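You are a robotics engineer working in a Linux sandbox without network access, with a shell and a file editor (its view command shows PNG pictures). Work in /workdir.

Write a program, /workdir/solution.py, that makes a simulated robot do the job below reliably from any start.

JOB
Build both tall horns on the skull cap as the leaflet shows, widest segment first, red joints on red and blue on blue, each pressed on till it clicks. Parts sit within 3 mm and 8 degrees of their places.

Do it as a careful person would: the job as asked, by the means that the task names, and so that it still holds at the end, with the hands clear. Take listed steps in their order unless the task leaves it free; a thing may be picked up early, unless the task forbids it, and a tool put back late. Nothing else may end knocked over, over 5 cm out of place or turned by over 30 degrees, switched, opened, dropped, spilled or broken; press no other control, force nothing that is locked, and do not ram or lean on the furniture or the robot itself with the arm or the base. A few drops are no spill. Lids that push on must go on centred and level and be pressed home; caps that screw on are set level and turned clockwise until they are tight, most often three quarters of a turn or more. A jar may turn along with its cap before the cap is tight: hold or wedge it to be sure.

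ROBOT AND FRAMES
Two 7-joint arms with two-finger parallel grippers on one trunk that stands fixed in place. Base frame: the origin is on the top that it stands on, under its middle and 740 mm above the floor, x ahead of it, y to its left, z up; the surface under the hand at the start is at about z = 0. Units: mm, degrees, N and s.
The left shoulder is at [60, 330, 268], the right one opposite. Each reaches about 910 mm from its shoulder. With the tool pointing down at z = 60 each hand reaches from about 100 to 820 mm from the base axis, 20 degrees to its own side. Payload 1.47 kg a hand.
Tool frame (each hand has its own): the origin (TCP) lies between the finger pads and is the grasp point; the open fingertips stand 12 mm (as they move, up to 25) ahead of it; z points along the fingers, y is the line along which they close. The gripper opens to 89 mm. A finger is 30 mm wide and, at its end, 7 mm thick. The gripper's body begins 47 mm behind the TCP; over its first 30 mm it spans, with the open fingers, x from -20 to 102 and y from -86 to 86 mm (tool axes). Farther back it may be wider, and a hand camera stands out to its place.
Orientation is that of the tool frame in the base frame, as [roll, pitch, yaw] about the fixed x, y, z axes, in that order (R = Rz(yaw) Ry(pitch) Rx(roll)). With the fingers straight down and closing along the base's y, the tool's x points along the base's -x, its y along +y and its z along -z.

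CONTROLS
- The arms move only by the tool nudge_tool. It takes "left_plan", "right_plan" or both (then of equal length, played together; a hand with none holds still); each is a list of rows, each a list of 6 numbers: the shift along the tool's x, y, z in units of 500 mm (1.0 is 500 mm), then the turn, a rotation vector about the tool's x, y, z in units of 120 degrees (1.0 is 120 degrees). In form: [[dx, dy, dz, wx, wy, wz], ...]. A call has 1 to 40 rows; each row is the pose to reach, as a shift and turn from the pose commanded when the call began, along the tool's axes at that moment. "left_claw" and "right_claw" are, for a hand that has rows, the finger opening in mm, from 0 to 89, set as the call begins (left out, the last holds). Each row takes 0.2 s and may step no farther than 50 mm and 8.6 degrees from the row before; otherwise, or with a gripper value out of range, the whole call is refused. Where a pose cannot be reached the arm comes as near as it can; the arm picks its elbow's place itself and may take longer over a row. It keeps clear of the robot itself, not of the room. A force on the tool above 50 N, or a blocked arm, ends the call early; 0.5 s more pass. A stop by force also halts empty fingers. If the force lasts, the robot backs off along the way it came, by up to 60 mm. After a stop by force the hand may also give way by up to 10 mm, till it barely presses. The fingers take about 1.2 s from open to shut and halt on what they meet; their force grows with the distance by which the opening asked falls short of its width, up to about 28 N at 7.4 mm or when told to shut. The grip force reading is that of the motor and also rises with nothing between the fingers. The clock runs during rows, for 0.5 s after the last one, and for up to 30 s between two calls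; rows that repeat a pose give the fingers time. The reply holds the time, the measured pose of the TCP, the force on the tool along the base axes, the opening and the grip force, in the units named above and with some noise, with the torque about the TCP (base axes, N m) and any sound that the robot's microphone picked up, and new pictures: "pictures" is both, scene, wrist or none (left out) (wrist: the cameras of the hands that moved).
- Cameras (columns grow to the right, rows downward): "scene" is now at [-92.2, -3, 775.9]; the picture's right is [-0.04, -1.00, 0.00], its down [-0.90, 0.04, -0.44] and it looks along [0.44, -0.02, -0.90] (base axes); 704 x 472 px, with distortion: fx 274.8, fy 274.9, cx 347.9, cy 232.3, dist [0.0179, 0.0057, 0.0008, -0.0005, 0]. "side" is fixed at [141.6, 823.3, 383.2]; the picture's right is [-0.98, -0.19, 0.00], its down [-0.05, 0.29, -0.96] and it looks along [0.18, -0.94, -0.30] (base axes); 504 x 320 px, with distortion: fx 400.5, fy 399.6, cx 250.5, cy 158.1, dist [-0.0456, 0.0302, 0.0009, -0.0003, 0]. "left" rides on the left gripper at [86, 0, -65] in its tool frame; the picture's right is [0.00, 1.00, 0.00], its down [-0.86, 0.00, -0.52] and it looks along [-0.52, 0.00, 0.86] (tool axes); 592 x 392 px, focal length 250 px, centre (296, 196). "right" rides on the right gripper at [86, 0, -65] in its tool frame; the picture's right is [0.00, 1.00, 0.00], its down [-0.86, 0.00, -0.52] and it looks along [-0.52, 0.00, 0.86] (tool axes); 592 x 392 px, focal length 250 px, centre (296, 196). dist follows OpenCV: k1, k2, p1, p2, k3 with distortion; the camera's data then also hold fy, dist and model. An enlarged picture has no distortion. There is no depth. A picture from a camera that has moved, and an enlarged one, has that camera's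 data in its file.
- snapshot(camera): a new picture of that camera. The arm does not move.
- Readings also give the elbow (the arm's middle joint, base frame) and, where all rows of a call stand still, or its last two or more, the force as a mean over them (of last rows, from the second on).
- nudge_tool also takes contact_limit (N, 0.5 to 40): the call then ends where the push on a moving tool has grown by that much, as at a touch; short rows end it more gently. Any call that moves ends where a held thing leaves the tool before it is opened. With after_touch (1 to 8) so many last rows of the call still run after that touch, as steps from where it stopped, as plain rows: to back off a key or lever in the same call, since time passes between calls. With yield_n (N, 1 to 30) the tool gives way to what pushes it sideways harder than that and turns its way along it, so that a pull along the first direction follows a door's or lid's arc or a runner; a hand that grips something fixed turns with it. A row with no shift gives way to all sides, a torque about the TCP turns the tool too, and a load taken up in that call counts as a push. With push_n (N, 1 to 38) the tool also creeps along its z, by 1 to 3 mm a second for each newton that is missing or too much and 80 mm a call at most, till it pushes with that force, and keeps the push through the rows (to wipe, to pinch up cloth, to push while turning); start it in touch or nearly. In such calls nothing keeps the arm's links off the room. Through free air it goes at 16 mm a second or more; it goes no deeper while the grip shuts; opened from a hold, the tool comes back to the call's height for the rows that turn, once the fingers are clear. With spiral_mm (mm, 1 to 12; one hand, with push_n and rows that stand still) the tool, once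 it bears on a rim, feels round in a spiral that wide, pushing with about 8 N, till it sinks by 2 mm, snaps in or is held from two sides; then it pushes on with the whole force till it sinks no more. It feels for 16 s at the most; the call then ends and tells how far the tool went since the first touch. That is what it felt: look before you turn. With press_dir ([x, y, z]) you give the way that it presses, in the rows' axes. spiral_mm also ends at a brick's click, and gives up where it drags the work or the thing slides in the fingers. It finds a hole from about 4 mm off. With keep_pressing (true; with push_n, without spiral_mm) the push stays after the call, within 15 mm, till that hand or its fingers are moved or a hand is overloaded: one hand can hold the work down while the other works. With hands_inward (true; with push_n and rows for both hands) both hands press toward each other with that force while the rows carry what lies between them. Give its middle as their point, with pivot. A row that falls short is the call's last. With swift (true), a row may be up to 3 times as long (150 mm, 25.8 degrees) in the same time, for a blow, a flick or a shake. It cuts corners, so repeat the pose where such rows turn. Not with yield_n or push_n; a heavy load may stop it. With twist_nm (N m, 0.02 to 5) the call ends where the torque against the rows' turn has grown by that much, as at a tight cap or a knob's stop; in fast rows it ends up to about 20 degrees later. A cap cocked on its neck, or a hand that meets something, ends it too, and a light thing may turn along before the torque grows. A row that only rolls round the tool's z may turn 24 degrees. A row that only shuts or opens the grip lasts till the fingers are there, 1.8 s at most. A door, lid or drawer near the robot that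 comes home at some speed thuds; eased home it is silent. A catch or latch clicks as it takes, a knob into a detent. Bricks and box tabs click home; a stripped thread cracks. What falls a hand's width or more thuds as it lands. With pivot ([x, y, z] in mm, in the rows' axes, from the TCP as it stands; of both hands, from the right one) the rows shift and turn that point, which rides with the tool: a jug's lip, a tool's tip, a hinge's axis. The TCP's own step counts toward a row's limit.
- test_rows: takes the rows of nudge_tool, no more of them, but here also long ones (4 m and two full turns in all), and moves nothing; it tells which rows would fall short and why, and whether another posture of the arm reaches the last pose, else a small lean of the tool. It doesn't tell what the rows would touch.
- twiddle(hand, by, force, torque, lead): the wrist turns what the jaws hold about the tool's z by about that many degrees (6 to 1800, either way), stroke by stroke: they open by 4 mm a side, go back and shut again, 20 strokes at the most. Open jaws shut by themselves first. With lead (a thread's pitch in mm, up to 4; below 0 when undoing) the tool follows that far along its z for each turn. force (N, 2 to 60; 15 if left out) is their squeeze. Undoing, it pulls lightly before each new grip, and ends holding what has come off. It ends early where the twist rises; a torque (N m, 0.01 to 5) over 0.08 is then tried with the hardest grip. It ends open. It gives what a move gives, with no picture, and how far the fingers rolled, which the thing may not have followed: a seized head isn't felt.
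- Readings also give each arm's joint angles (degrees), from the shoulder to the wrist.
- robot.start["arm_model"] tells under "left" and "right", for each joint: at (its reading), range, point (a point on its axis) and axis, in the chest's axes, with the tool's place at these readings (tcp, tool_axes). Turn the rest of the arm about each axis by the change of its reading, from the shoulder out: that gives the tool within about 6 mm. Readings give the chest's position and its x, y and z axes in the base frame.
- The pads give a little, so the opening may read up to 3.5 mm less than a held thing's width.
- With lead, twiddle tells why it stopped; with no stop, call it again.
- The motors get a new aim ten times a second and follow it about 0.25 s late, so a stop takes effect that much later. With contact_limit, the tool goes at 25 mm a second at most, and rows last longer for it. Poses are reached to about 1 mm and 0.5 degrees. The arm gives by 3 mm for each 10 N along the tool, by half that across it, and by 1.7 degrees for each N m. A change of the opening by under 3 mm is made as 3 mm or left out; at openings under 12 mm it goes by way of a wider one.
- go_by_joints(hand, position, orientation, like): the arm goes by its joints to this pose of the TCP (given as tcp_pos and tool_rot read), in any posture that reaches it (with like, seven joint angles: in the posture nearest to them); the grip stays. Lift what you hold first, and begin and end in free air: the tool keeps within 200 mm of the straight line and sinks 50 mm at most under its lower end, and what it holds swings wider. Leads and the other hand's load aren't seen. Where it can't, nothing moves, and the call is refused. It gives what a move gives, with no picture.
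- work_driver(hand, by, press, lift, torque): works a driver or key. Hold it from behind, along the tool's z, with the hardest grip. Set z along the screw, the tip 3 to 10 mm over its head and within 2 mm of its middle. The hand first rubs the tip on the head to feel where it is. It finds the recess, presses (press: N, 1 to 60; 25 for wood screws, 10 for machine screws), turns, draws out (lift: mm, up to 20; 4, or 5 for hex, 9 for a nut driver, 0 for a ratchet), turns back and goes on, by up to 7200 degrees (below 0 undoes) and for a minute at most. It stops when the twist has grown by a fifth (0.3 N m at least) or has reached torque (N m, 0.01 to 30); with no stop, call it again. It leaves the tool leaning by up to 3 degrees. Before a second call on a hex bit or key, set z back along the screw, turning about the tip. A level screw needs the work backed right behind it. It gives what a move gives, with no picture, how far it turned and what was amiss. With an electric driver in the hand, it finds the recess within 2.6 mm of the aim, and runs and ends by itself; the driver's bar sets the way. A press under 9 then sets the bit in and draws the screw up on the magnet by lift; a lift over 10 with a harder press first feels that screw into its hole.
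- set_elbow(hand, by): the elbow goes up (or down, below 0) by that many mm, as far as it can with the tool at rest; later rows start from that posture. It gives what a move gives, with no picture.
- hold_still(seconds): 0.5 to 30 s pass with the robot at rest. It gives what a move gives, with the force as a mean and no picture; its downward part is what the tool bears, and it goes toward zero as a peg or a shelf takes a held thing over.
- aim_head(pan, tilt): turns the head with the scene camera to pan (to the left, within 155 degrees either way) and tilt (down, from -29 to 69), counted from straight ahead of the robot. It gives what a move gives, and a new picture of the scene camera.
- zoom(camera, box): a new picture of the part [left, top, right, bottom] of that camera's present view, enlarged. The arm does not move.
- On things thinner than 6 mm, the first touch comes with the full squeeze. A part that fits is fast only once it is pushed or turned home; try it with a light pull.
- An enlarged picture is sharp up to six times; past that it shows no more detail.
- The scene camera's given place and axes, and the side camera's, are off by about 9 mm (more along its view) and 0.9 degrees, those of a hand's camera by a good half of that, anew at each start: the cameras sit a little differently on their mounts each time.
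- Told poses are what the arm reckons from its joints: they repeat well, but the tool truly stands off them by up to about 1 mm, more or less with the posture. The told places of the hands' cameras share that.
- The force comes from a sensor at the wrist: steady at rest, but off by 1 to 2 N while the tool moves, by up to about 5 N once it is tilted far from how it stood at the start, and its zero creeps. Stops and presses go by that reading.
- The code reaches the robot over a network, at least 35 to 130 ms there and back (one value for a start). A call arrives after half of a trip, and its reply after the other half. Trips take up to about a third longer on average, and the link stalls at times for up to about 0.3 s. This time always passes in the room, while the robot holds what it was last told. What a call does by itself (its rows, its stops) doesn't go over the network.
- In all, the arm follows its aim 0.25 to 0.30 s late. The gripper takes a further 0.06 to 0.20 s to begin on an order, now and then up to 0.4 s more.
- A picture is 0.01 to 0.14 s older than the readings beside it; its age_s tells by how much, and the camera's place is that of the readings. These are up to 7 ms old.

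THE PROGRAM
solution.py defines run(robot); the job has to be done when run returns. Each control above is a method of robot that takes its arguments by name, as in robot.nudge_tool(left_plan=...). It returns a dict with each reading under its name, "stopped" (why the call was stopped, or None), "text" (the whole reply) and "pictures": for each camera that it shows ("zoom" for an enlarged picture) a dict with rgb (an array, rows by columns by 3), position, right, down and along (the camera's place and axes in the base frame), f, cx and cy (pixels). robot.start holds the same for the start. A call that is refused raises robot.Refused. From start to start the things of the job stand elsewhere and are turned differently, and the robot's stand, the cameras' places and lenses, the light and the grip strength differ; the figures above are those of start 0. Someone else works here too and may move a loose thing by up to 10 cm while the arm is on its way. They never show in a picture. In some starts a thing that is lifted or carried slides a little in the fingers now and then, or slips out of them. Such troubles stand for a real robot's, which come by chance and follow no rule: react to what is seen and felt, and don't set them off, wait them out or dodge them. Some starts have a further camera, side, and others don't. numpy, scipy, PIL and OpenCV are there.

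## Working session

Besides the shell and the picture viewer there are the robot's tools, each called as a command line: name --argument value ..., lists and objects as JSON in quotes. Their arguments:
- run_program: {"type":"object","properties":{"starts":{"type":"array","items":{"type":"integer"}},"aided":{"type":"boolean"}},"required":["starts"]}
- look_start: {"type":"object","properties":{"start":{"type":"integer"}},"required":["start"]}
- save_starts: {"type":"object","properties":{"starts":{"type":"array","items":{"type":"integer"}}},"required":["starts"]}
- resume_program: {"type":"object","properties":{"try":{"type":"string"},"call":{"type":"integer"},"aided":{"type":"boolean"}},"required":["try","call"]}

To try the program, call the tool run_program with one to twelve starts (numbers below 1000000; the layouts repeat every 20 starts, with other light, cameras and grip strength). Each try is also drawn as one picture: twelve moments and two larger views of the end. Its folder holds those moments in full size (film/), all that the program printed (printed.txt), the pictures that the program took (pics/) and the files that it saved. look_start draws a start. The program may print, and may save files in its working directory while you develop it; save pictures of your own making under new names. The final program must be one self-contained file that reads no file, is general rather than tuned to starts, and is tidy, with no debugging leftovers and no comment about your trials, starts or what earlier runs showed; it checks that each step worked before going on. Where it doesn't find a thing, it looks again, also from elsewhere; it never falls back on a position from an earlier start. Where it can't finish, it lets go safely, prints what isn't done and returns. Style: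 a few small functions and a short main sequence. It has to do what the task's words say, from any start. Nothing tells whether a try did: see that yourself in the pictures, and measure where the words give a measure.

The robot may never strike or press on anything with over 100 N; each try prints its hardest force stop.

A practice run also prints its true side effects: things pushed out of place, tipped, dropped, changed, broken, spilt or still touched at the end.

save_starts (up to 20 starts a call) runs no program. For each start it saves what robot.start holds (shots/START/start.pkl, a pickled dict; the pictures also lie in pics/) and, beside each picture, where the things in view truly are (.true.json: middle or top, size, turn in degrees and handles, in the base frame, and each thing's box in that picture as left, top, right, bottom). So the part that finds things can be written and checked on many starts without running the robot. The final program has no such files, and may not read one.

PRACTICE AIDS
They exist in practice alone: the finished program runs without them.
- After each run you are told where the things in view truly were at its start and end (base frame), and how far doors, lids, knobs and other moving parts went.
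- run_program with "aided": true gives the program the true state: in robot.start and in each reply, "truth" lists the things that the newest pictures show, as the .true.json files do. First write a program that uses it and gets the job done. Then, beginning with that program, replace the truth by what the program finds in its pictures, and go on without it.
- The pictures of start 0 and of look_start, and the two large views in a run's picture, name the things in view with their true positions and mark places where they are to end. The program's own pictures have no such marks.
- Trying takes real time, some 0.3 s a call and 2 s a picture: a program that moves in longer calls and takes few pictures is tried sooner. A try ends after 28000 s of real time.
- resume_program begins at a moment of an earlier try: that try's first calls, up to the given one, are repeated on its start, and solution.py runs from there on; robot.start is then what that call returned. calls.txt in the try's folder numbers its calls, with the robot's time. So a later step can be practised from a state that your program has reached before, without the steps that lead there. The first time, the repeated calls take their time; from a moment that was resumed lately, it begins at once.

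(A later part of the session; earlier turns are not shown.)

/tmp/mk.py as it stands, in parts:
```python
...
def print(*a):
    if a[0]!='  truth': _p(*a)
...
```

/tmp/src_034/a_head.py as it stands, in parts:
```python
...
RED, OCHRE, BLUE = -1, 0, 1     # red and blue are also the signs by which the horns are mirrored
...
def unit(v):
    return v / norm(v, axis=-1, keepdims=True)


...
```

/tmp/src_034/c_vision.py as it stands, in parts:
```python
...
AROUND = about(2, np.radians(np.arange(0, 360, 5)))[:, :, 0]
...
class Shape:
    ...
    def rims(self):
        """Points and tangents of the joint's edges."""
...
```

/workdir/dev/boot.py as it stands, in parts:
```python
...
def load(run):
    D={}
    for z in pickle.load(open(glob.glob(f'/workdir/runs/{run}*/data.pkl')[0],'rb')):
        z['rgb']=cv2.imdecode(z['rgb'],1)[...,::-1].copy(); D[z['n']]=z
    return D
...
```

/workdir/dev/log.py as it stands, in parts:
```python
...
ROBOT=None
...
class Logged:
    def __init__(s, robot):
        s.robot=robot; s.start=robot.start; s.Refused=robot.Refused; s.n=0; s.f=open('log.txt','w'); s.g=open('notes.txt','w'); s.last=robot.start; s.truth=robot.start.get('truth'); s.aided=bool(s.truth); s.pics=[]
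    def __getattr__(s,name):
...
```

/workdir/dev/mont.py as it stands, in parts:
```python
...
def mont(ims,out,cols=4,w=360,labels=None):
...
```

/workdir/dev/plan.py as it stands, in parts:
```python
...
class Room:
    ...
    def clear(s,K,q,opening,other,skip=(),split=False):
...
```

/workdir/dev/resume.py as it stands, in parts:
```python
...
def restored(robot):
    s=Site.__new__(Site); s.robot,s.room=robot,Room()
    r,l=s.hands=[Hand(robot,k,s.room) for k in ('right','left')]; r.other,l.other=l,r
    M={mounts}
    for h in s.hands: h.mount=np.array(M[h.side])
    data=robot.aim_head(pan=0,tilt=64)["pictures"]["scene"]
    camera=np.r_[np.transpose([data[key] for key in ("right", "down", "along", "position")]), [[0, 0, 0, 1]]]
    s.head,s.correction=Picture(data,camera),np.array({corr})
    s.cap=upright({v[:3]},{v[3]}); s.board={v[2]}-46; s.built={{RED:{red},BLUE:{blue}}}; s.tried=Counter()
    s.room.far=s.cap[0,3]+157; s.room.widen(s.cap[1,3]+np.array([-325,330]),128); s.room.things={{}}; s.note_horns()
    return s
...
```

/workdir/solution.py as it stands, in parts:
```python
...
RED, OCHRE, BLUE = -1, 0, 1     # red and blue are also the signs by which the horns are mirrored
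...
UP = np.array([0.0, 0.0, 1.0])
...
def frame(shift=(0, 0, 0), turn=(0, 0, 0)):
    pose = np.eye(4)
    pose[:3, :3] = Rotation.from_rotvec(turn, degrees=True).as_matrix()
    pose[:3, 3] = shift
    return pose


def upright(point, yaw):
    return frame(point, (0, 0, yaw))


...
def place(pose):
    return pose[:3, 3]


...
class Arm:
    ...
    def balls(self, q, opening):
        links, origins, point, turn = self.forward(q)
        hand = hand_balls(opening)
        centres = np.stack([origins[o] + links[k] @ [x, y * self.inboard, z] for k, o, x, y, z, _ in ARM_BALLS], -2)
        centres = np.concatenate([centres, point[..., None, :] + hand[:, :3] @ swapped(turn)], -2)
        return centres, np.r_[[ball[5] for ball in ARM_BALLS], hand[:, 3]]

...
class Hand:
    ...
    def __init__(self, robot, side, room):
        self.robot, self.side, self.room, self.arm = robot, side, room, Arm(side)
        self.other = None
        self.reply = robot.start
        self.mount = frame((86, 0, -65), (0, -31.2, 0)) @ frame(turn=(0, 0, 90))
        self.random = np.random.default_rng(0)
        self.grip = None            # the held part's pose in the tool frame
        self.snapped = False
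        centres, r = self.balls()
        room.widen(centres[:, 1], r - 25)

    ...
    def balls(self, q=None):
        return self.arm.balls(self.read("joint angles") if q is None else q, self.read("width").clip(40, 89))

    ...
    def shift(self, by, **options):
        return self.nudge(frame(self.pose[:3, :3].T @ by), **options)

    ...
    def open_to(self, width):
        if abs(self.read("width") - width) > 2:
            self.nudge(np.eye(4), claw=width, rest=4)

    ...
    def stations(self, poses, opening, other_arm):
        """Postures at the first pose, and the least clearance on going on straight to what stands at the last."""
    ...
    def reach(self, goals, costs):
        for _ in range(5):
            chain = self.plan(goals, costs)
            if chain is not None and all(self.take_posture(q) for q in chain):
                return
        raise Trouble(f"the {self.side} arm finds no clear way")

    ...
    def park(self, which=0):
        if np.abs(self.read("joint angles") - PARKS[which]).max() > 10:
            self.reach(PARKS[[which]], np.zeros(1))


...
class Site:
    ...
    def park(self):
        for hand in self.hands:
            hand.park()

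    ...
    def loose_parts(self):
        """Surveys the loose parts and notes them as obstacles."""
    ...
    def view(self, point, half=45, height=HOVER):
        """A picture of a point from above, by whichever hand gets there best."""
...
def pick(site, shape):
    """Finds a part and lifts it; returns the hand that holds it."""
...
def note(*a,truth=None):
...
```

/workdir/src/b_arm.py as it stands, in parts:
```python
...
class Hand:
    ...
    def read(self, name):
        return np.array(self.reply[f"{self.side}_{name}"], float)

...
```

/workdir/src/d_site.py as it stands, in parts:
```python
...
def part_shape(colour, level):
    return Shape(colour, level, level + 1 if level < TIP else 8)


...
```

```bash
cd /workdir && grep -n -E "left the|thud" runs/040_start*/log.txt | cut -c1-60,200-700; sed -n '/^617 /,/^636 /p' runs/040_start4/log.txt | cut -c1-250; python - <<'E'
exec(open('/workdir/dev/boot.py').read())
D=load('040_start4'); ks=[k for k in sorted(D) if k>620]; print(ks)
print([u for u in D[ks[1]]['truth'] if 'tip' in u['name'] or 'board' in u['name']])
mont([D[k]['rgb'] for k in ks[:6]],'/tmp/m.png',3,620,ks[:6])
E
```

```text
runs/040_start4/log.txt:836:620 go_by_joints {'hand': 'left', 257.9, 190.6] [-167.7, -1.2, 12.8] F [-0.1, 0.1, -0.5] M [0.02, -0.01, 0.01] w 0.0 q [19, -35, 5, 154, -8, 68, 39] ['heard: thud', 'stopped (left hand): the held thing left the tool; the commanded pose is now the measured one']
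runs/040_start8/log.txt:327:249 nudge_tool {'left_plan': [-1.5 q [34, -36, 30, 166, 2, 43, -61] ['stopped in row 6 (left hand): the held thing left the tool; the commanded pose is now the measured one']
617 nudge_tool {'left_plan': [0.0, 0.3, -80.0, 0.0, 0.0, 0.0, 6]} -> 856.4 [281.5, 184.7, 117.0] [179.8, 0.0, -5.0] F [0.0, 0.0, -0.5] M [0.03, 0.0, 0.02] w 20.7 q [31, -32, 2, 166, 2, 46, 27] []
618 zoom {'camera': 'left', 'box': [154, 182, 442, 374]}
   #   in hand [ 0.1  0.2 -0. ] [ 0.  0.  0.] 0.62 | true [284.0, 182.0, 116.0] yaw err 0.1 tilt 0 z [89.0, 143.0]
   #   in hand [ 0.1  0.3 -0. ] [ 0.5  0.2  0.4] 0.63 | true [284.0, 182.0, 116.0] yaw err 0.5 tilt 0 z [89.0, 143.0]
619 go_by_joints {'hand': 'left', 'position': [313.3, 258.2, 189.6], 'like': [19.2, -34.7, 4.9, 153.7, -8.6, 67.7, 39.8], 'orientation': [-167.5, -1.1, 12.9]} -> 858.5 [313.9, 258.6, 190.3] [-167.7, -1.2, 12.8] F [0.0, 0.1, -0.4] M [0.01, -0.01, 0.01
620 go_by_joints {'hand': 'left', 'position': [287.9, 88.4, 324.8], 'like': [36.9, -29.2, 7.6, 128.1, 3.7, 80.6, 72.0], 'orientation': [179.7, -0.2, 29.1]} -> 859.4 [313.9, 257.9, 190.6] [-167.7, -1.2, 12.8] F [-0.1, 0.1, -0.5] M [0.02, -0.01, 0.01] 
621 go_by_joints {'hand': 'left', 'position': [287.9, 88.4, 324.8], 'like': [44.6, -28.9, 1.7, 128.2, 0.7, 80.4, 75.0], 'orientation': [179.7, -0.2, 29.1]} -> 861.1 [288.0, 87.8, 324.9] [179.9, -0.3, 29.0] F [0.1, 0.1, -0.4] M [0.0, 0.01, 0.01] w 0.0
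622 nudge_tool {'left_plan': [0.2, -0.6, 0.1, -0.2, -0.1, -0.1, 4]} -> 862.5 [288.5, 89.3, 324.6] [179.4, 0.0, 29.1] F [-0.1, 0.1, -0.3] M [0.0, -0.02, 0.01] w 0.0 q [42, -29, 3, 128, 2, 80, 74] []
   # TROUBLE it slipped out of the fingers 
623 go_by_joints {'hand': 'left', 'position': [358.8, 330.0, 437.0], 'like': [0.0, -30.0, 0.0, 110.0, 0.0, 100.0, -90.0], 'orientation': [180.0, 0.0, -90.0]} -> 866.6 [358.6, 329.9, 436.7] [-179.8, -0.1, -90.1] F [0.0, -0.1, -0.2] M [0.04, -0.01, 0.0
624 zoom {'camera': 'scene', 'box': [161, 168, 365, 295]}
625 zoom {'camera': 'scene', 'box': [328, 168, 532, 295]}
626 nudge_tool {'left_plan': [0.0, 0.0, 0.0, 0.0, 0.0, 0.0, 5], 'left_claw': 89.0} -> 870.0 [358.6, 330.2, 436.7] [-179.9, -0.1, -90.0] F [-0.1, 0.1, -0.3] M [0.01, -0.02, 0.01] w 88.8 q [-1, -30, 0, 110, 0, 100, -90] []
627 go_by_joints {'hand': 'left', 'position': [232.5, 144.1, 317.2], 'like': [22.7, -47.3, 15.8, 138.9, 11.5, 87.4, -12.0], 'orientation': [180.0, 0.0, -45.0]} -> 872.3 [232.2, 143.6, 317.4] [-179.9, 0.1, -45.1] F [0.0, 0.3, -0.2] M [-0.02, -0.01, 0.
628 nudge_tool {'left_plan': [-0.1, -0.5, 0.2, -0.1, 0.1, -0.1, 4]} -> 873.8 [232.6, 143.8, 317.6] [-180.0, 0.1, -45.1] F [0.1, 0.3, -0.2] M [-0.03, 0.01, 0.02] w 88.8 q [23, -47, 16, 139, 11, 87, -12] []
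629 zoom {'camera': 'left', 'box': [184, 0, 405, 141]}
   # joint [-0.9  0.9  0. ] [-0.  0.  0.] 0.62 
630 go_by_joints {'hand': 'left', 'position': [358.8, 330.0, 437.0], 'like': [0.0, -30.0, 0.0, 110.0, 0.0, 100.0, -90.0], 'orientation': [180.0, 0.0, -90.0]} -> 876.4 [359.4, 330.7, 436.8] [179.9, -0.1, -89.9] F [-0.1, 0.1, -0.4] M [0.0, -0.03, 0.02]
631 nudge_tool {'right_plan': [0.0, 0.0, 0.0, 0.0, 0.0, 0.0, 5], 'right_claw': 89.0} -> 878.8 [359.1, -329.8, 436.8] [180.0, 0.1, 89.9] F [0.3, 0.3, 0.2] M [-0.05, 0.05, 0.02] w 88.8 q [-1, -30, 1, 110, 0, 100, -90] []
632 go_by_joints {'hand': 'right', 'position': [233.6, -162.8, 317.2], 'like': [2.2, -54.8, 24.7, 139.4, 20.0, 92.6, -27.0], 'orientation': [180.0, 0.0, 45.0]} -> 880.9 [233.2, -162.8, 317.4] [179.9, -0.1, 45.0] F [0.3, 0.2, 0.4] M [-0.04, 0.05, -0.0
633 nudge_tool {'right_plan': [0.2, 0.3, 0.2, 0.1, -0.1, -0.0, 4]} -> 882.4 [233.5, -162.7, 317.2] [180.0, -0.2, 45.1] F [0.2, 0.3, 0.4] M [-0.05, 0.04, -0.01] w 88.8 q [3, -55, 24, 140, 20, 92, -27] []
634 zoom {'camera': 'right', 'box': [177, 0, 420, 130]}
   # joint [ 1.  -3.3 -0. ] [ 0. -0. -0.] 0.71 
   # follow [ 1.1 -0.3  0. ] -0.57 
635 go_by_joints {'hand': 'right', 'position': [358.8, -330.0, 437.0], 'like': [0.0, -30.0, 0.0, 110.0, 0.0, 100.0, -90.0], 'orientation': [180.0, 0.0, 90.0]} -> 884.7 [358.8, -330.1, 436.7] [-179.9, 0.0, 90.0] F [0.1, 0.4, 0.3] M [-0.07, 0.02, 0.01]
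636 zoom {'camera': 'scene', 'box': [161, 168, 365, 295]}
[624, 625, 629, 634, 636, 637, 640, 642, 643, 646, 648, 649, 652, 655, 658, 661, 664, 667, 670, 674, 677, 681, 685, 689, 692, 695, 699, 703, 710, 713, 714, 718, 722, 724, 725, 728, 730, 731, 734, 736, 737, 743, 748, 752, 755, 758, 762, 768, 772, 776, 781, 784, 787, 791, 795, 799, 802, 804, 805, 808, 812, 814, 815, 818, 820, 821, 824, 826, 827, 830, 834, 837, 841, 844, 849, 853, 858, 862, 866, 871, 874, 879, 883, 884, 887, 891, 893, 894, 897, 899, 900, 903, 905, 906, 909, 914, 919, 922, 925, 928, 932, 938, 942, 946, 953, 955, 959, 960, 964, 968, 970, 971, 974, 976, 977, 980, 982, 983, 986, 989, 993, 997, 1002, 1007, 1013, 1018, 1024, 1027, 1031, 1036, 1040, 1043, 1047, 1051, 1055, 1058, 1065, 1067, 1070, 1074, 1075, 1079, 1083]
[{'name': 'red-jointed horn tip', 'centre': [387.0, 260.0, 22.0], 'size': [23.0, 32.0, 54.0], 'yaw': -110.0, 'tilt': 77, 'foot_top_z': [-4.0, 47.0]}, {'name': 'blue-jointed horn tip', 'centre': [201.0, -182.0, 36.0], 'size': [23.0, 32.0, 54.0], 'yaw': -94.0, 'tilt': 0, 'foot_top_z': [9.0, 63.0]}]
```

View /tmp/m.png

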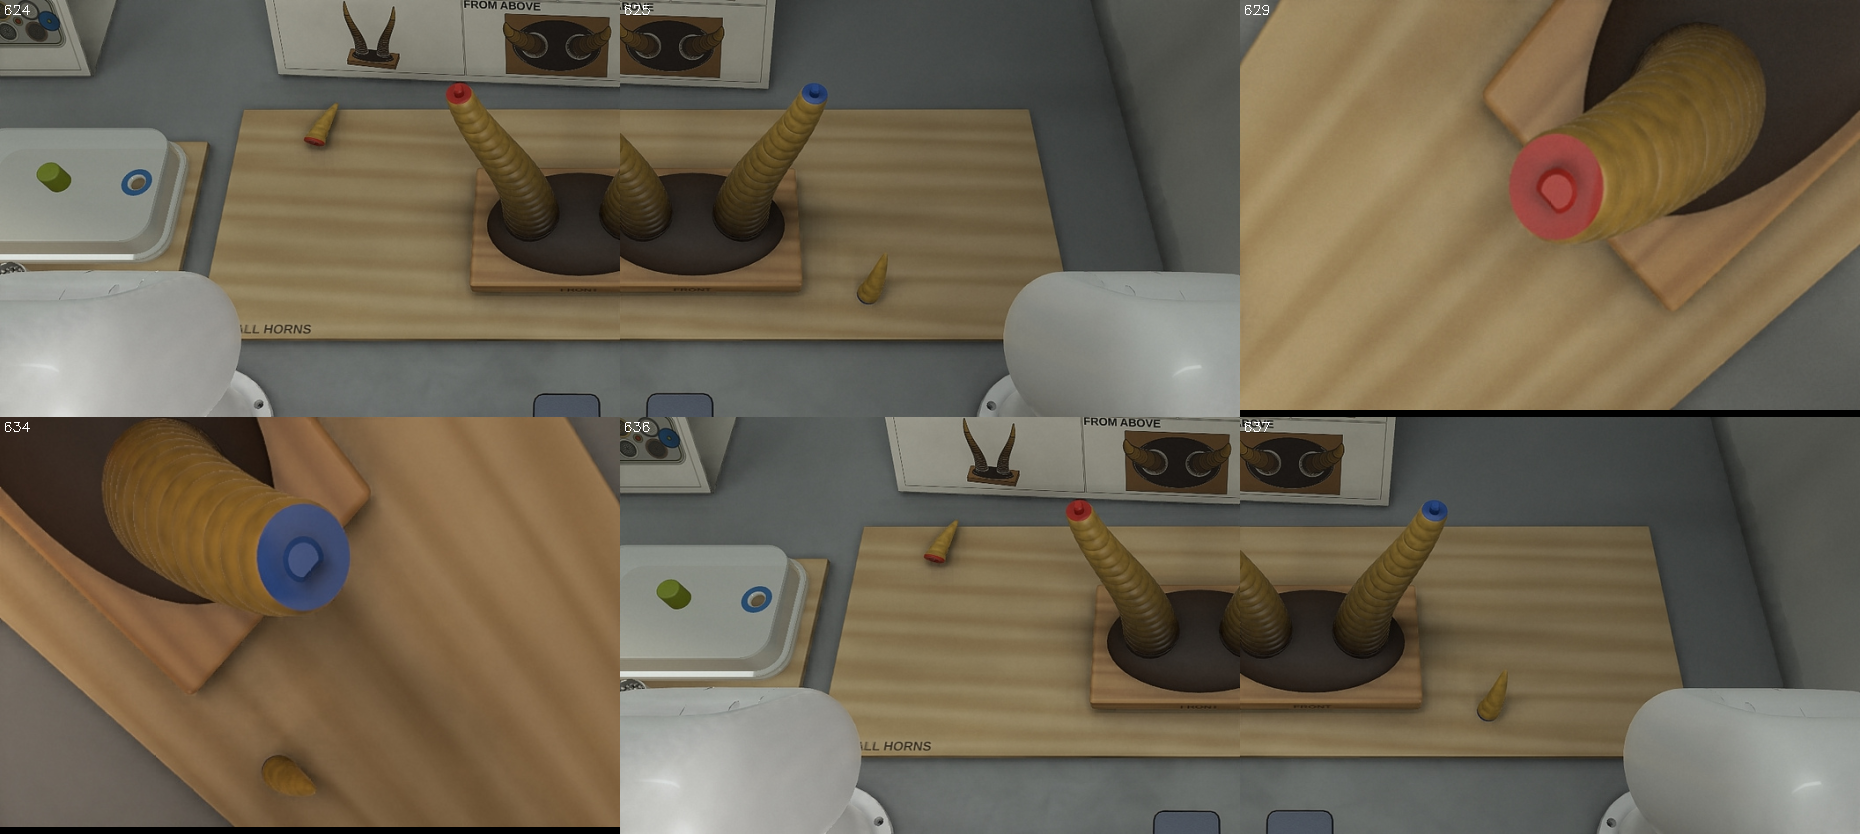

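```bash
cd /workdir && sed -n '/PART 6 -1/,$p' runs/040_start4/notes.txt | grep -E "locate|TROUBLE" | head -14 | cut -c1-150; python - <<'E'
exec(open('/workdir/dev/boot.py').read())
from scipy.spatial import ConvexHull
def skin(s):
    P=(s.spine[::3,None]+s.radii[::3,None,None]*AROUND).reshape(-1,3)
    return P if s.pointed else np.r_[P,s.rims()[:,:3]]
for level in range(7):
    s=part_shape(RED,level); P=skin(s)
    w=s.radii**2; com=(s.spine*w[:,None]).sum(0)/w.sum()
    rng=np.random.default_rng(0); U=unit(rng.normal(size=(3000,3)))
    H=ConvexHull(P); V=P[H.vertices]-com
    for it in range(200):   # descend the COM height
        h=-(U@V.T).min(1); U2=unit(U+rng.normal(size=U.shape)*0.03); h2=-(U2@V.T).min(1)
        U=np.where((h2<h)[:,None],U2,U)
    h=-(U@V.T).min(1); out=[]; left=np.ones(len(U),bool)
    while left.any():
        i=np.where(left)[0][h[left].argmin()]; m=left&(U@U[i]>np.cos(np.radians(25))); left&=~m
        out.append((int(m.sum()/30),int(np.degrees(np.arccos(U[i,2]))),int(np.degrees(np.arctan2(U[i,1],U[i,0]))),round(float(h[i]),1)))
    print(level,com,'lean az',int(np.degrees(np.arctan2(s.top[1],s.top[0]))),[o for o in out if o[0]>0])
D=load('040_start4'); ks=[640,646,652,655,658,661]
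mont([D[k]['rgb'] for k in ks],'/tmp/m.png',3,520,ks)
E
```

```text
[606] locate [ 279.9  180.5   36.2] 16.29 12.79 [ 279.7  184.3    9.3] 55.75 0.54 
[622] TROUBLE it slipped out of the fingers 
[646] locate [ 372.1  253.1   36.2] 15.25 15.18 [ 377.4  264.8    9.2] 45.79 0.32 
[652] locate [ 372.   253.    36.2] 14.90 15.08 [ 375.3  264.9    9.2] 46.97 0.32 
[655] locate [ 308.5  514.7   36.2] 16.03 15.09 [ 299.1  490.7    9.2] 175.58 0.23 
[658] locate [ 303.2  430.7   36.2] 9.37 10.65 [ 292.7  415.1    9.2] 125.07 0.20 
[677] locate [ 200.6 -183.1   36.2] 12.39 12.68 [ 195.7 -180.8    9.2] 14.56 0.34 
[685] locate [ 201.6 -188.    36.2] 12.69 12.58 [ 195.8 -180.6    9.3] 14.42 0.29 
[695] locate [ 380.8  257.    36.2] 14.96 15.31 [ 375.   265.4    9.2] 48.46 0.31 
[703] locate [ 208.2 -182.    36.2] 11.27 13.21 [ 196.4 -180.4    9.1] 44.31 0.47 
[710] TROUBLE it has been moved 
[728] locate [ 371.9  253.1   36.2] 14.92 15.18 [ 376.2  267.5    9.2] 23.44 0.28 
[734] locate [ 371.9  253.1   36.2] 15.00 15.11 [ 377.3  264.2    9.2] 49.02 0.32 
[748] locate [ 308.5  514.7   36.2] 16.03 15.15 [ 299.5  490.     9.2] 178.58 0.22 
0 [ 0.84 -0.23 13.09] lean az -19 [(30, 0, -58, 13.1), (2, 179, 59, 22.9), (13, 148, -24, 23.2), (3, 148, 24, 23.4), (1, 148, -74, 23.5), (5, 152, -179, 23.6), (7, 100, -17, 25.4), (4, 99, 12, 25.5), (3, 99, -47, 25.5), (2, 97, 37, 25.5), (2, 98, -72, 25.6), (3, 95, 62, 25.6), (3, 95, -102, 25.6), (3, 93, -127, 25.7), (3, 93, 87, 25.7), (3, 91, -152, 25.7), (3, 91, 117, 25.7), (2, 90, -177, 25.7), (1, 90, 142, 25.8)]
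1 [ 2.12 -0.92 13.03] lean az -22 [(28, 0, -139, 13.0), (17, 145, -22, 21.4), (13, 107, -22, 22.5), (3, 106, -48, 22.6), (3, 106, 4, 22.7), (1, 102, -75, 23.0), (1, 179, -12, 23.0), (1, 102, 30, 23.0), (2, 97, -102, 23.3), (2, 97, 57, 23.3), (7, 83, 157, 23.3), (3, 84, 132, 23.4), (3, 84, -177, 23.4), (2, 91, 82, 23.4), (3, 92, -127, 23.4), (2, 149, -179, 24.0)]
2 [ 4.17 -1.61 12.95] lean az -20 [(25, 0, 60, 13.0), (17, 142, -22, 18.9), (23, 116, -22, 19.0), (2, 114, 5, 19.3), (1, 114, -50, 19.4), (1, 108, 32, 20.0), (12, 74, 157, 20.3), (3, 76, -176, 20.4), (2, 76, 130, 20.5), (1, 99, 57, 20.7), (1, 98, -102, 20.8), (2, 81, -151, 20.8), (2, 82, 104, 20.9), (1, 144, -163, 24.6)]
3 [ 5.79 -2.27 12.84] lean az -21 [(20, 0, 153, 12.8), (40, 121, -22, 15.8), (2, 118, 7, 16.3), (2, 118, -51, 16.3), (19, 68, 157, 17.1), (1, 111, 33, 17.3), (1, 110, -79, 17.4), (2, 70, -175, 17.4), (2, 70, 130, 17.5), (1, 77, -150, 18.1), (1, 78, 105, 18.1), (1, 100, 58, 18.2)]
4 [ 5.99 -2.92 12.66] lean az -27 [(17, 0, -76, 12.7), (34, 122, -27, 13.3), (4, 119, -56, 13.8), (4, 119, 1, 13.8), (23, 66, 152, 14.5), (2, 111, 28, 14.7), (1, 111, -83, 14.7), (2, 70, 125, 14.8), (2, 69, 179, 14.8), (2, 77, 100, 15.4), (2, 101, 52, 15.5)]
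5 [ 4.65 -3.5  12.36] lean az -40 [(26, 119, -42, 11.1), (6, 117, -13, 11.4), (7, 116, -71, 11.4), (3, 111, 13, 12.0), (1, 110, -97, 12.1), (22, 70, 137, 12.2), (4, 71, 164, 12.3), (4, 74, 110, 12.4), (14, 0, -173, 12.4), (2, 101, 37, 12.6), (3, 81, 85, 12.7), (2, 78, -170, 12.7)]
6 [ 3.23 -5.75 16.67] lean az -70 [(22, 118, -57, 7.6), (6, 117, -86, 7.9), (6, 115, -29, 7.9), (3, 112, -113, 8.3), (25, 77, 97, 8.5), (5, 108, -3, 8.5), (4, 76, 123, 8.6), (5, 81, 72, 8.7), (3, 104, -139, 8.8), (2, 79, 148, 8.9), (4, 98, 21, 8.9), (3, 87, 173, 9.1), (5, 0, 93, 16.7)]
```

View /tmp/m.png

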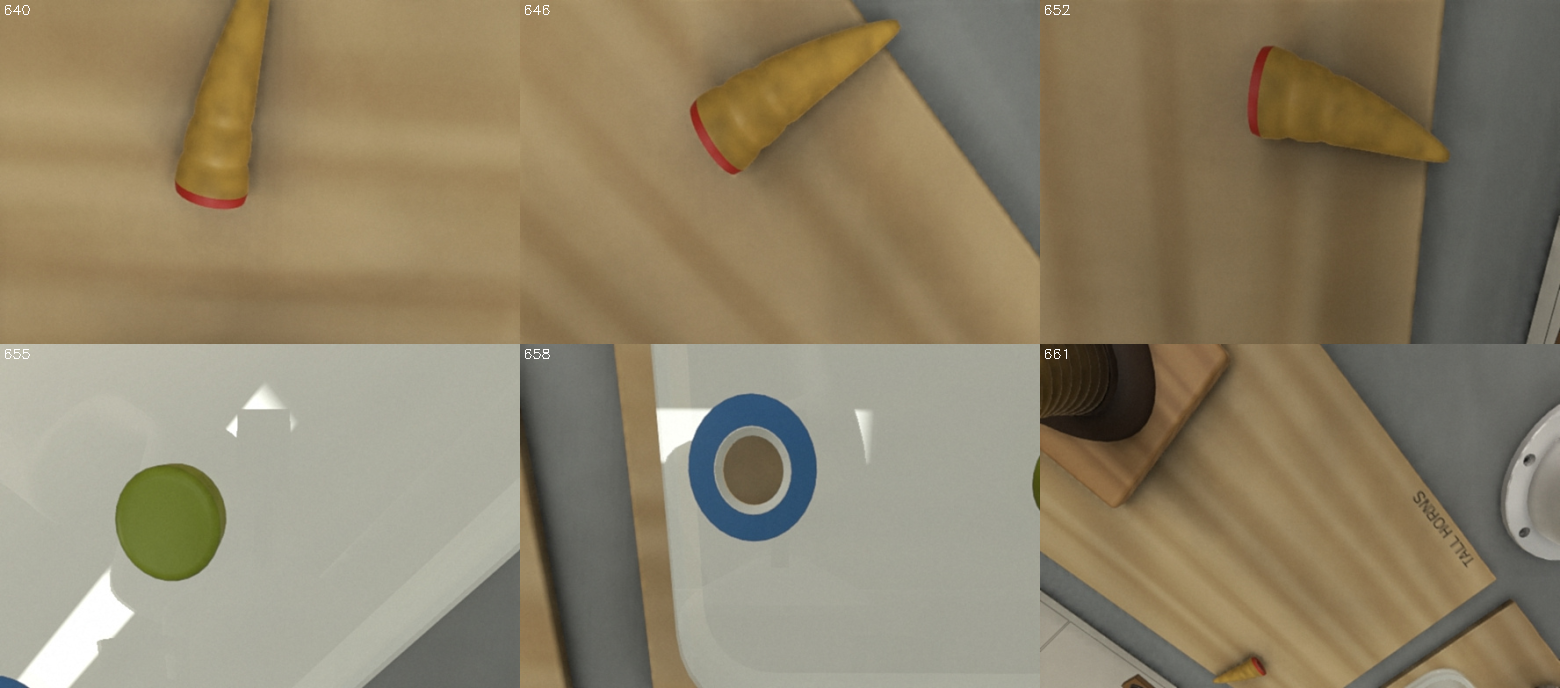

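```bash
cd /workdir && sed -i 's/s.tried=Counter()/s.tried=Counter(); s.vacated=None/' dev/resume.py && grep -n "cap \[" runs/040_start3/notes.txt runs/040_start1/notes.txt runs/040_start5/notes.txt; cat > dev/t8.py <<'E'
def run(robot):
    site=restored(robot); rng=np.random.default_rng(1)
    for level in range(7):
        for colour in (RED,BLUE):
            if (level+(colour>0))%2 and level not in (0,6): continue
            shape=part_shape(colour,level); site.tried.clear()
            try: hand=pick(site,shape)
            except Trouble as t: note('skip',t); continue
            for k in range(400):
                tilt=rng.uniform(140,170) if (level,colour) in ((0,BLUE),(1,BLUE)) and k<300 else rng.uniform(85,115)
                az=rng.uniform(0,6.28)
                spot=upright(place(site.vacated)+(95 if tilt<120 else 130)*UP,rng.uniform(0,360))@frame(turn=tilt*np.array([np.cos(az),np.sin(az),0]))
                pose=spot@inv(hand.grip)
                q,c=hand.stations([pose],60,hand.other.balls())
                if len(q) and c.max()>12 and (lambda b:(b[0][6:,2]-b[1][6:]).min())(hand.balls(q[c.argmax()]))>35:
                    try: hand.reach(q[[c.argmax()]],np.zeros(1)); break
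                    except Trouble: pass
            note('drop',level,colour,tilt,k)
            hand.open_to(89); hand.grip=None; hand.shift(60*UP); hand.park()
    site.loose_parts()
    T=[u for u in robot.snapshot(camera='scene')['truth'] if 'jointed' in u['name']]
    note('DROPPED')
    for u in T:
        note(u)
        if u['tilt']>10:
            for k in range(2):
                with suppress(Trouble): site.view(np.array(u['centre'])+rng.normal(0,3,3),55)
    site.park()
E
python dev/resume.py 040_start3 75 0 0 dev/t8.py && python -m py_compile solution.py
```

```text
runs/040_start3/notes.txt:2:[40] cap [260.3  -9.9  55.3] -0.04 
runs/040_start3/notes.txt:4:[75] cap [260.5  -9.6  55.6] 0.04 
runs/040_start1/notes.txt:2:[39] cap [260.  -10.   55.4] 0.04 
runs/040_start1/notes.txt:4:[74] cap [259.5 -10.1  55. ] -0.05 
runs/040_start5/notes.txt:3:[72] cap [260.  -10.4  55.1] -0.05 
runs/040_start5/notes.txt:5:[107] cap [260.1 -10.   55. ] -0.01 
```

resume_program --try "040_start3" --call 75 --aided true

```text
start 3: the program crashed; ended at 347 s after 176 calls; force stops 0; side effects: none; picture: runs/047_start3/film.png
truly, at the start (base frame, mm): red-jointed horn segment middle [365.0, 230.0, 27.0], turned -81.0 degrees; red-jointed horn segment middle [274.0, 281.0, 27.0], turned -62.0 degrees; red-jointed horn segment middle [194.0, 164.0, 27.0], turned -71.0 degrees; red-jointed horn segment middle [363.0, 320.0, 26.0], turned -109.0 degrees; red-jointed horn segment middle [195.0, 254.0, 26.0], turned -104.0 degrees; red-jointed horn segment middle [361.0, 144.0, 26.0], turned -64.0 degrees; red-jointed horn tip middle [283.0, 183.0, 36.0], turned -125.0 degrees; blue-jointed horn segment middle [275.0, -300.0, 27.0], turned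 -67.0 degrees; blue-jointed horn segment middle [361.0, -161.0, 27.0], turned -69.0 degrees; blue-jointed horn segment middle [361.0, -339.0, 27.0], turned -92.0 degrees; blue-jointed horn segment middle [278.0, -210.0, 26.0], turned -104.0 degrees; blue-jointed horn segment middle [366.0, -255.0, 26.0], turned -105.0 degrees; blue-jointed horn segment middle [194.0, -274.0, 26.0], turned -107.0 degrees; blue-jointed horn tip middle [200.0, -181.0, 36.0], turned -94.0 degrees; tall horn leaflet middle [535.0, -26.0, 133.0], turned -87.0 degrees; skull cap middle [260.0, -10.0, 37.0], turned -90.0 degrees
truly, at the end (base frame, mm): red-jointed horn segment middle [315.0, 192.0, 33.0], turned -136.0 degrees; red-jointed horn segment middle [276.0, 282.0, 27.0], turned -61.0 degrees; red-jointed horn segment middle [272.0, 133.0, 25.0], turned -127.0 degrees; red-jointed horn segment middle [363.0, 320.0, 26.0], turned -109.0 degrees; red-jointed horn segment middle [251.0, 219.0, 19.0], turned -142.0 degrees; red-jointed horn segment middle [361.0, 144.0, 26.0], turned -64.0 degrees; red-jointed horn tip middle [273.0, 180.0, 36.0], turned -132.0 degrees; blue-jointed horn segment middle [268.0, -299.0, 27.0], turned -71.0 degrees; blue-jointed horn segment middle [341.0, -136.0, 27.0], turned -70.0 degrees; blue-jointed horn segment middle [361.0, -339.0, 27.0], turned -92.0 degrees; blue-jointed horn segment middle [234.0, -175.0, 22.0], turned -119.0 degrees; blue-jointed horn segment middle [366.0, -255.0, 26.0], turned -105.0 degrees; blue-jointed horn segment middle [165.0, -182.0, 26.0], turned -98.0 degrees; blue-jointed horn tip middle [197.0, -175.0, 36.0], turned -88.0 degrees; bath lid middle [296.0, 500.0, 42.0], turned -90.0 degrees
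Traceback (most recent call last):
  File "solution.py", line 1082, in run
    try: _run(ROBOT)
         ~~~~^^^^^^^
  File "solution.py", line 1025, in run
    T=[u for u in robot.snapshot(camera='scene')['truth'] if 'jointed' in u['name']]
                  ~~~~~~~~~~~~~~^^^^^^^^^^^^^^^^
  File "solution.py", line 1069, in call
    s.force=r[side+'_wrist_force']
            ~^^^^^^^^^^^^^^^^^^^^^
KeyError: 'right_wrist_force'

During handling of the above exception, another exception occurred:

Traceback (most recent call last):
  File "solution.py", line 1084, in run
    pickle.dump(ROBOT.pics,open('data.pkl','wb')); print('calls',ROBOT.n,'clock',ROBOT.last['clock'])
                                                                                 ~~~~~~~~~~^^^^^^^^^
KeyError: 'clock'
```

```bash
cd /workdir; grep -E "drop|skip|EVENT" runs/047_start3/notes.txt | cut -c1-150; tail -3 runs/047_start3/calls.txt | cut -c1-200; python - <<'E'
exec(open('/workdir/dev/boot.py').read())
D=load('047_start3'); ks=sorted(D)[-2:]
for u in D[ks[-1]]['truth']+D[ks[0]]['truth']:
    if 'jointed' in u['name']: print(u['name'][:4],u['centre'],u['size'],u['yaw'],u['tilt'])
mont([D[k]['rgb'] for k in ks],'/tmp/m.png',2,800,ks)
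E
```

```text
[20] drop 0 -1 87.20 37 
[42] drop 0 1 91.44 399 
[64] drop 1 1 105.86 399 
[87] drop 2 -1 90.33 9 
[108] drop 3 1 100.19 399 
[130] drop 4 -1 103.67 399 
[153] drop 5 1 87.27 164 
[163] skip the left hand has no room there 
[171] skip the left hand has no room there 
248 346.6 s zoom
249 346.6 s zoom
250 346.8 s snapshot
red- [315.0, 192.0, 33.0] [54.0, 54.0, 36.0] -136.0 98
red- [276.0, 282.0, 27.0] [52.0, 49.0, 36.0] -61.0 0
red- [272.0, 133.0, 25.0] [51.0, 46.0, 36.0] -127.0 117
red- [363.0, 320.0, 26.0] [49.0, 42.0, 35.0] -109.0 0
red- [251.0, 219.0, 19.0] [44.0, 38.0, 35.0] -142.0 122
red- [361.0, 144.0, 26.0] [35.0, 33.0, 35.0] -64.0 0
red- [273.0, 180.0, 36.0] [23.0, 32.0, 54.0] -132.0 0
blue [268.0, -299.0, 27.0] [54.0, 54.0, 36.0] -71.0 0
blue [341.0, -136.0, 27.0] [52.0, 49.0, 36.0] -70.0 0
blue [361.0, -339.0, 27.0] [51.0, 46.0, 36.0] -92.0 0
blue [234.0, -175.0, 22.0] [49.0, 42.0, 35.0] -119.0 122
blue [366.0, -255.0, 26.0] [44.0, 38.0, 35.0] -105.0 0
blue [165.0, -182.0, 26.0] [35.0, 33.0, 35.0] -98.0 0
blue [197.0, -175.0, 36.0] [23.0, 32.0, 54.0] -88.0 0
red- [315.0, 192.0, 33.0] [54.0, 54.0, 36.0] -136.0 98
red- [276.0, 282.0, 27.0] [52.0, 49.0, 36.0] -61.0 0
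red- [272.0, 133.0, 25.0] [51.0, 46.0, 36.0] -127.0 117
red- [363.0, 320.0, 26.0] [49.0, 42.0, 35.0] -109.0 0
red- [251.0, 219.0, 19.0] [44.0, 38.0, 35.0] -142.0 122
red- [361.0, 144.0, 26.0] [35.0, 33.0, 35.0] -64.0 0
red- [273.0, 180.0, 36.0] [23.0, 32.0, 54.0] -132.0 0
blue [268.0, -299.0, 27.0] [54.0, 54.0, 36.0] -71.0 0
blue [341.0, -136.0, 27.0] [52.0, 49.0, 36.0] -70.0 0
blue [361.0, -339.0, 27.0] [51.0, 46.0, 36.0] -92.0 0
blue [234.0, -175.0, 22.0] [49.0, 42.0, 35.0] -119.0 122
blue [366.0, -255.0, 26.0] [44.0, 38.0, 35.0] -105.0 0
blue [165.0, -182.0, 26.0] [35.0, 33.0, 35.0] -98.0 0
blue [197.0, -175.0, 36.0] [23.0, 32.0, 54.0] -88.0 0
```

View /tmp/m.png

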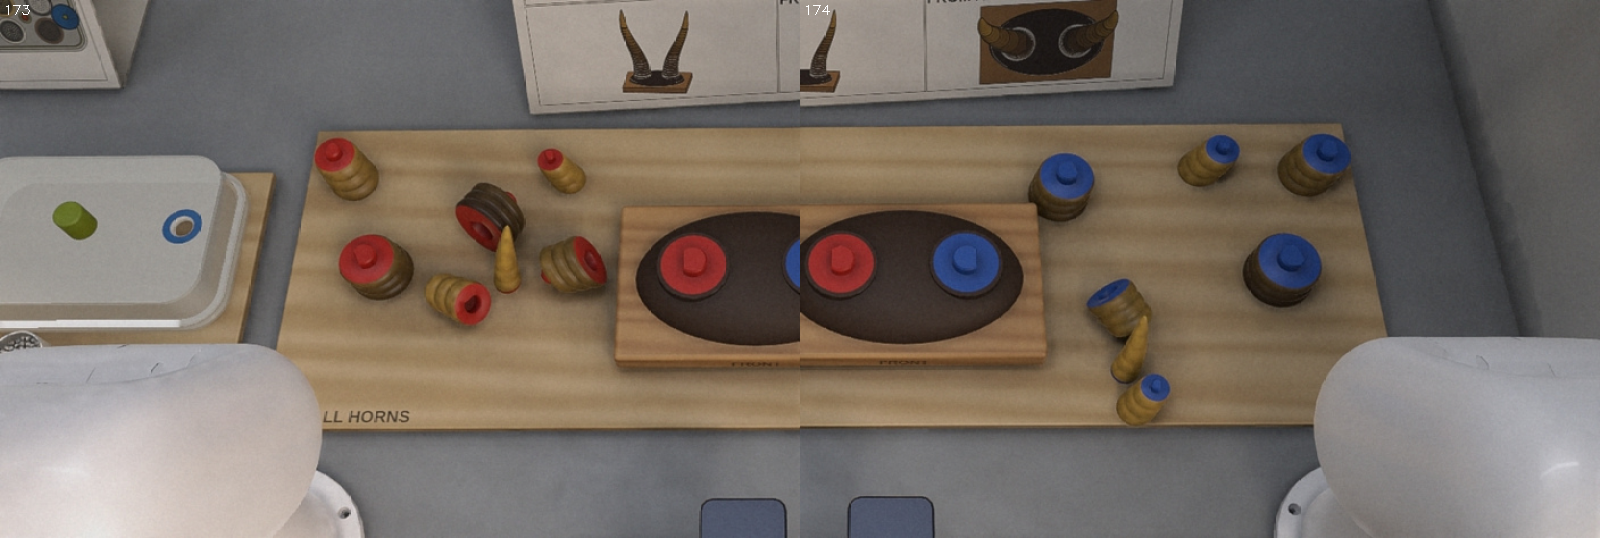

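```bash
cd /workdir && sed -i "s/            s.last=r$/            if name=='snapshot': return r\n            s.last=r/" dev/log.py && cat > dev/t9.py <<'E'
def run(robot):
    site=restored(robot); rng=np.random.default_rng(1)
    site.loose_parts()
    T=[u for u in robot.snapshot(camera='scene')['truth'] if 'jointed' in u['name']]
    for u in T:
        site.tried.clear()
        for k in range(4 if u['tilt']>10 else 2 if 'tip' in u['name'] else 1):
            with suppress(Trouble):
                c=np.array(u['centre'])+rng.normal(0,6,3); c[2]=36
                site.view(c,55); note('VIEW',ROBOT.n,u['name'],u['centre'],u['size'],u['tilt'],c)
    site.park()
E
sed -i 's/if f.D=load(run_).*//; s/^D=load(run_); folder=.*/run0=os.environ.get("CAL",run_); D=load(run0); folder=glob.glob(f"\/workdir\/runs\/{run0}*")[0]/' dev/resume.py && CAL=040_start3 python dev/resume.py 047_start3 249 0 0 dev/t9.py && sed -i "s/self.reply = robot.start$/self.reply = robot.start if 'left_width' in robot.start else robot.hold_still(seconds=0.5)/" solution.py && python -m py_compile solution.py; sed -n 245,250p runs/047_start3/calls.txt
```

```text
245 341.7 s zoom
246 344.5 s nudge_tool
247 346.5 s go_by_joints
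248 346.6 s zoom
249 346.6 s zoom
250 346.8 s snapshot
```

resume_program --try "047_start3" --call 247 --aided true

```text
start 3: the program ran to its end; ended at 467 s after 91 calls; force stops 0; side effects: none; picture: runs/048_start3/film.png
truly, at the start (base frame, mm): red-jointed horn segment middle [365.0, 230.0, 27.0], turned -81.0 degrees; red-jointed horn segment middle [274.0, 281.0, 27.0], turned -62.0 degrees; red-jointed horn segment middle [194.0, 164.0, 27.0], turned -71.0 degrees; red-jointed horn segment middle [363.0, 320.0, 26.0], turned -109.0 degrees; red-jointed horn segment middle [195.0, 254.0, 26.0], turned -104.0 degrees; red-jointed horn segment middle [361.0, 144.0, 26.0], turned -64.0 degrees; red-jointed horn tip middle [283.0, 183.0, 36.0], turned -125.0 degrees; blue-jointed horn segment middle [275.0, -300.0, 27.0], turned -67.0 degrees; blue-jointed horn segment middle [361.0, -161.0, 27.0], turned -69.0 degrees; blue-jointed horn segment middle [361.0, -339.0, 27.0], turned -92.0 degrees; blue-jointed horn segment middle [278.0, -210.0, 26.0], turned -104.0 degrees; blue-jointed horn segment middle [366.0, -255.0, 26.0], turned -105.0 degrees; blue-jointed horn segment middle [194.0, -274.0, 26.0], turned -107.0 degrees; blue-jointed horn tip middle [200.0, -181.0, 36.0], turned -94.0 degrees; tall horn leaflet middle [535.0, -26.0, 133.0], turned -87.0 degrees; skull cap middle [260.0, -10.0, 37.0], turned -90.0 degrees
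truly, at the end (base frame, mm): red-jointed horn segment middle [317.0, 193.0, 33.0], turned -135.0 degrees; red-jointed horn segment middle [276.0, 282.0, 27.0], turned -61.0 degrees; red-jointed horn segment middle [266.0, 139.0, 25.0], turned -144.0 degrees; red-jointed horn segment middle [363.0, 320.0, 26.0], turned -109.0 degrees; red-jointed horn segment middle [281.0, 212.0, 26.0], turned -140.0 degrees; red-jointed horn segment middle [361.0, 144.0, 26.0], turned -64.0 degrees; red-jointed horn tip middle [273.0, 180.0, 36.0], turned -132.0 degrees; blue-jointed horn segment middle [268.0, -299.0, 27.0], turned -71.0 degrees; blue-jointed horn segment middle [341.0, -136.0, 27.0], turned -70.0 degrees; blue-jointed horn segment middle [361.0, -339.0, 27.0], turned -92.0 degrees; blue-jointed horn segment middle [267.0, -197.0, 26.0], turned -113.0 degrees; blue-jointed horn segment middle [366.0, -255.0, 26.0], turned -105.0 degrees; blue-jointed horn segment middle [226.0, -195.0, 24.0], turned -135.0 degrees; blue-jointed horn tip middle [202.0, -157.0, 36.0], turned -57.0 degrees; bath lid middle [296.0, 500.0, 42.0], turned -90.0 degrees
calls 91 clock 466.9
```

```bash
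cd /workdir && grep VIEW runs/048_start3/notes.txt | cut -c1-150; python - <<'E'
exec(open('/workdir/dev/boot.py').read())
D=load('048_start3'); ks=sorted(D)[2:]
mont([D[k]['rgb'] for k in ks],'/tmp/m.png',6,320,ks)
E
```

```text
[8] VIEW 8 red-jointed horn segment [317.0, 193.0, 33.0] [54.0, 54.0, 36.0] 99 [ 319.1  197.9   36. ] 
[11] VIEW 11 red-jointed horn segment [317.0, 193.0, 33.0] [54.0, 54.0, 36.0] 99 [ 309.2  198.4   36. ] 
[14] VIEW 14 red-jointed horn segment [317.0, 193.0, 33.0] [54.0, 54.0, 36.0] 99 [ 313.8  196.5   36. ] 
[17] VIEW 17 red-jointed horn segment [317.0, 193.0, 33.0] [54.0, 54.0, 36.0] 99 [ 318.8  193.2   36. ] 
[20] VIEW 20 red-jointed horn segment [276.0, 282.0, 27.0] [52.0, 49.0, 36.0] 0 [ 271.6  281.    36. ] 
[23] VIEW 23 red-jointed horn segment [266.0, 139.0, 25.0] [51.0, 46.0, 36.0] 117 [ 269.6  139.2   36. ] 
[26] VIEW 26 red-jointed horn segment [266.0, 139.0, 25.0] [51.0, 46.0, 36.0] 117 [ 261.3  137.5   36. ] 
[29] VIEW 29 red-jointed horn segment [266.0, 139.0, 25.0] [51.0, 46.0, 36.0] 117 [ 264.3  146.8   36. ] 
[32] VIEW 32 red-jointed horn segment [266.0, 139.0, 25.0] [51.0, 46.0, 36.0] 117 [ 249.7  127.7   36. ] 
[35] VIEW 35 red-jointed horn segment [363.0, 320.0, 26.0] [49.0, 42.0, 35.0] 0 [ 360.5  321.3   36. ] 
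[38] VIEW 38 red-jointed horn segment [281.0, 212.0, 26.0] [44.0, 38.0, 35.0] 76 [ 293.7  205.3   36. ] 
[41] VIEW 41 red-jointed horn segment [281.0, 212.0, 26.0] [44.0, 38.0, 35.0] 76 [ 293.3  215.9   36. ] 
[44] VIEW 44 red-jointed horn segment [281.0, 212.0, 26.0] [44.0, 38.0, 35.0] 76 [ 277.9  202.1   36. ] 
[47] VIEW 47 red-jointed horn segment [281.0, 212.0, 26.0] [44.0, 38.0, 35.0] 76 [ 281.7  204.6   36. ] 
[50] VIEW 50 red-jointed horn segment [361.0, 144.0, 26.0] [35.0, 33.0, 35.0] 0 [ 360.6  138.3   36. ] 
[53] VIEW 53 red-jointed horn tip [273.0, 180.0, 36.0] [23.0, 32.0, 54.0] 0 [ 273.6  180.2   36. ] 
[56] VIEW 56 red-jointed horn tip [273.0, 180.0, 36.0] [23.0, 32.0, 54.0] 0 [ 276.6  185.3   36. ] 
[60] VIEW 60 blue-jointed horn segment [268.0, -299.0, 27.0] [54.0, 54.0, 36.0] 0 [ 263.1 -294.6   36. ] 
[63] VIEW 63 blue-jointed horn segment [341.0, -136.0, 27.0] [52.0, 49.0, 36.0] 0 [ 346.3 -142.4   36. ] 
[66] VIEW 66 blue-jointed horn segment [361.0, -339.0, 27.0] [51.0, 46.0, 36.0] 0 [ 360.9 -346.5   36. ] 
[69] VIEW 69 blue-jointed horn segment [267.0, -197.0, 26.0] [49.0, 42.0, 35.0] 0 [ 267.3 -195.4   36. ] 
[72] VIEW 72 blue-jointed horn segment [366.0, -255.0, 26.0] [44.0, 38.0, 35.0] 0 [ 359.4 -253.8   36. ] 
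[75] VIEW 75 blue-jointed horn segment [226.0, -195.0, 24.0] [35.0, 33.0, 35.0] 73 [ 227.4 -190.4   36. ] 
[78] VIEW 78 blue-jointed horn segment [226.0, -195.0, 24.0] [35.0, 33.0, 35.0] 73 [ 227.5 -187.7   36. ] 
[81] VIEW 81 blue-jointed horn segment [226.0, -195.0, 24.0] [35.0, 33.0, 35.0] 73 [ 221.1 -190.5   36. ] 
[84] VIEW 84 blue-jointed horn segment [226.0, -195.0, 24.0] [35.0, 33.0, 35.0] 73 [ 231.4 -197.1   36. ] 
[87] VIEW 87 blue-jointed horn tip [202.0, -157.0, 36.0] [23.0, 32.0, 54.0] 0 [ 201.3 -159.7   36. ] 
[90] VIEW 90 blue-jointed horn tip [202.0, -157.0, 36.0] [23.0, 32.0, 54.0] 0 [ 203.2 -166.8   36. ] 
```

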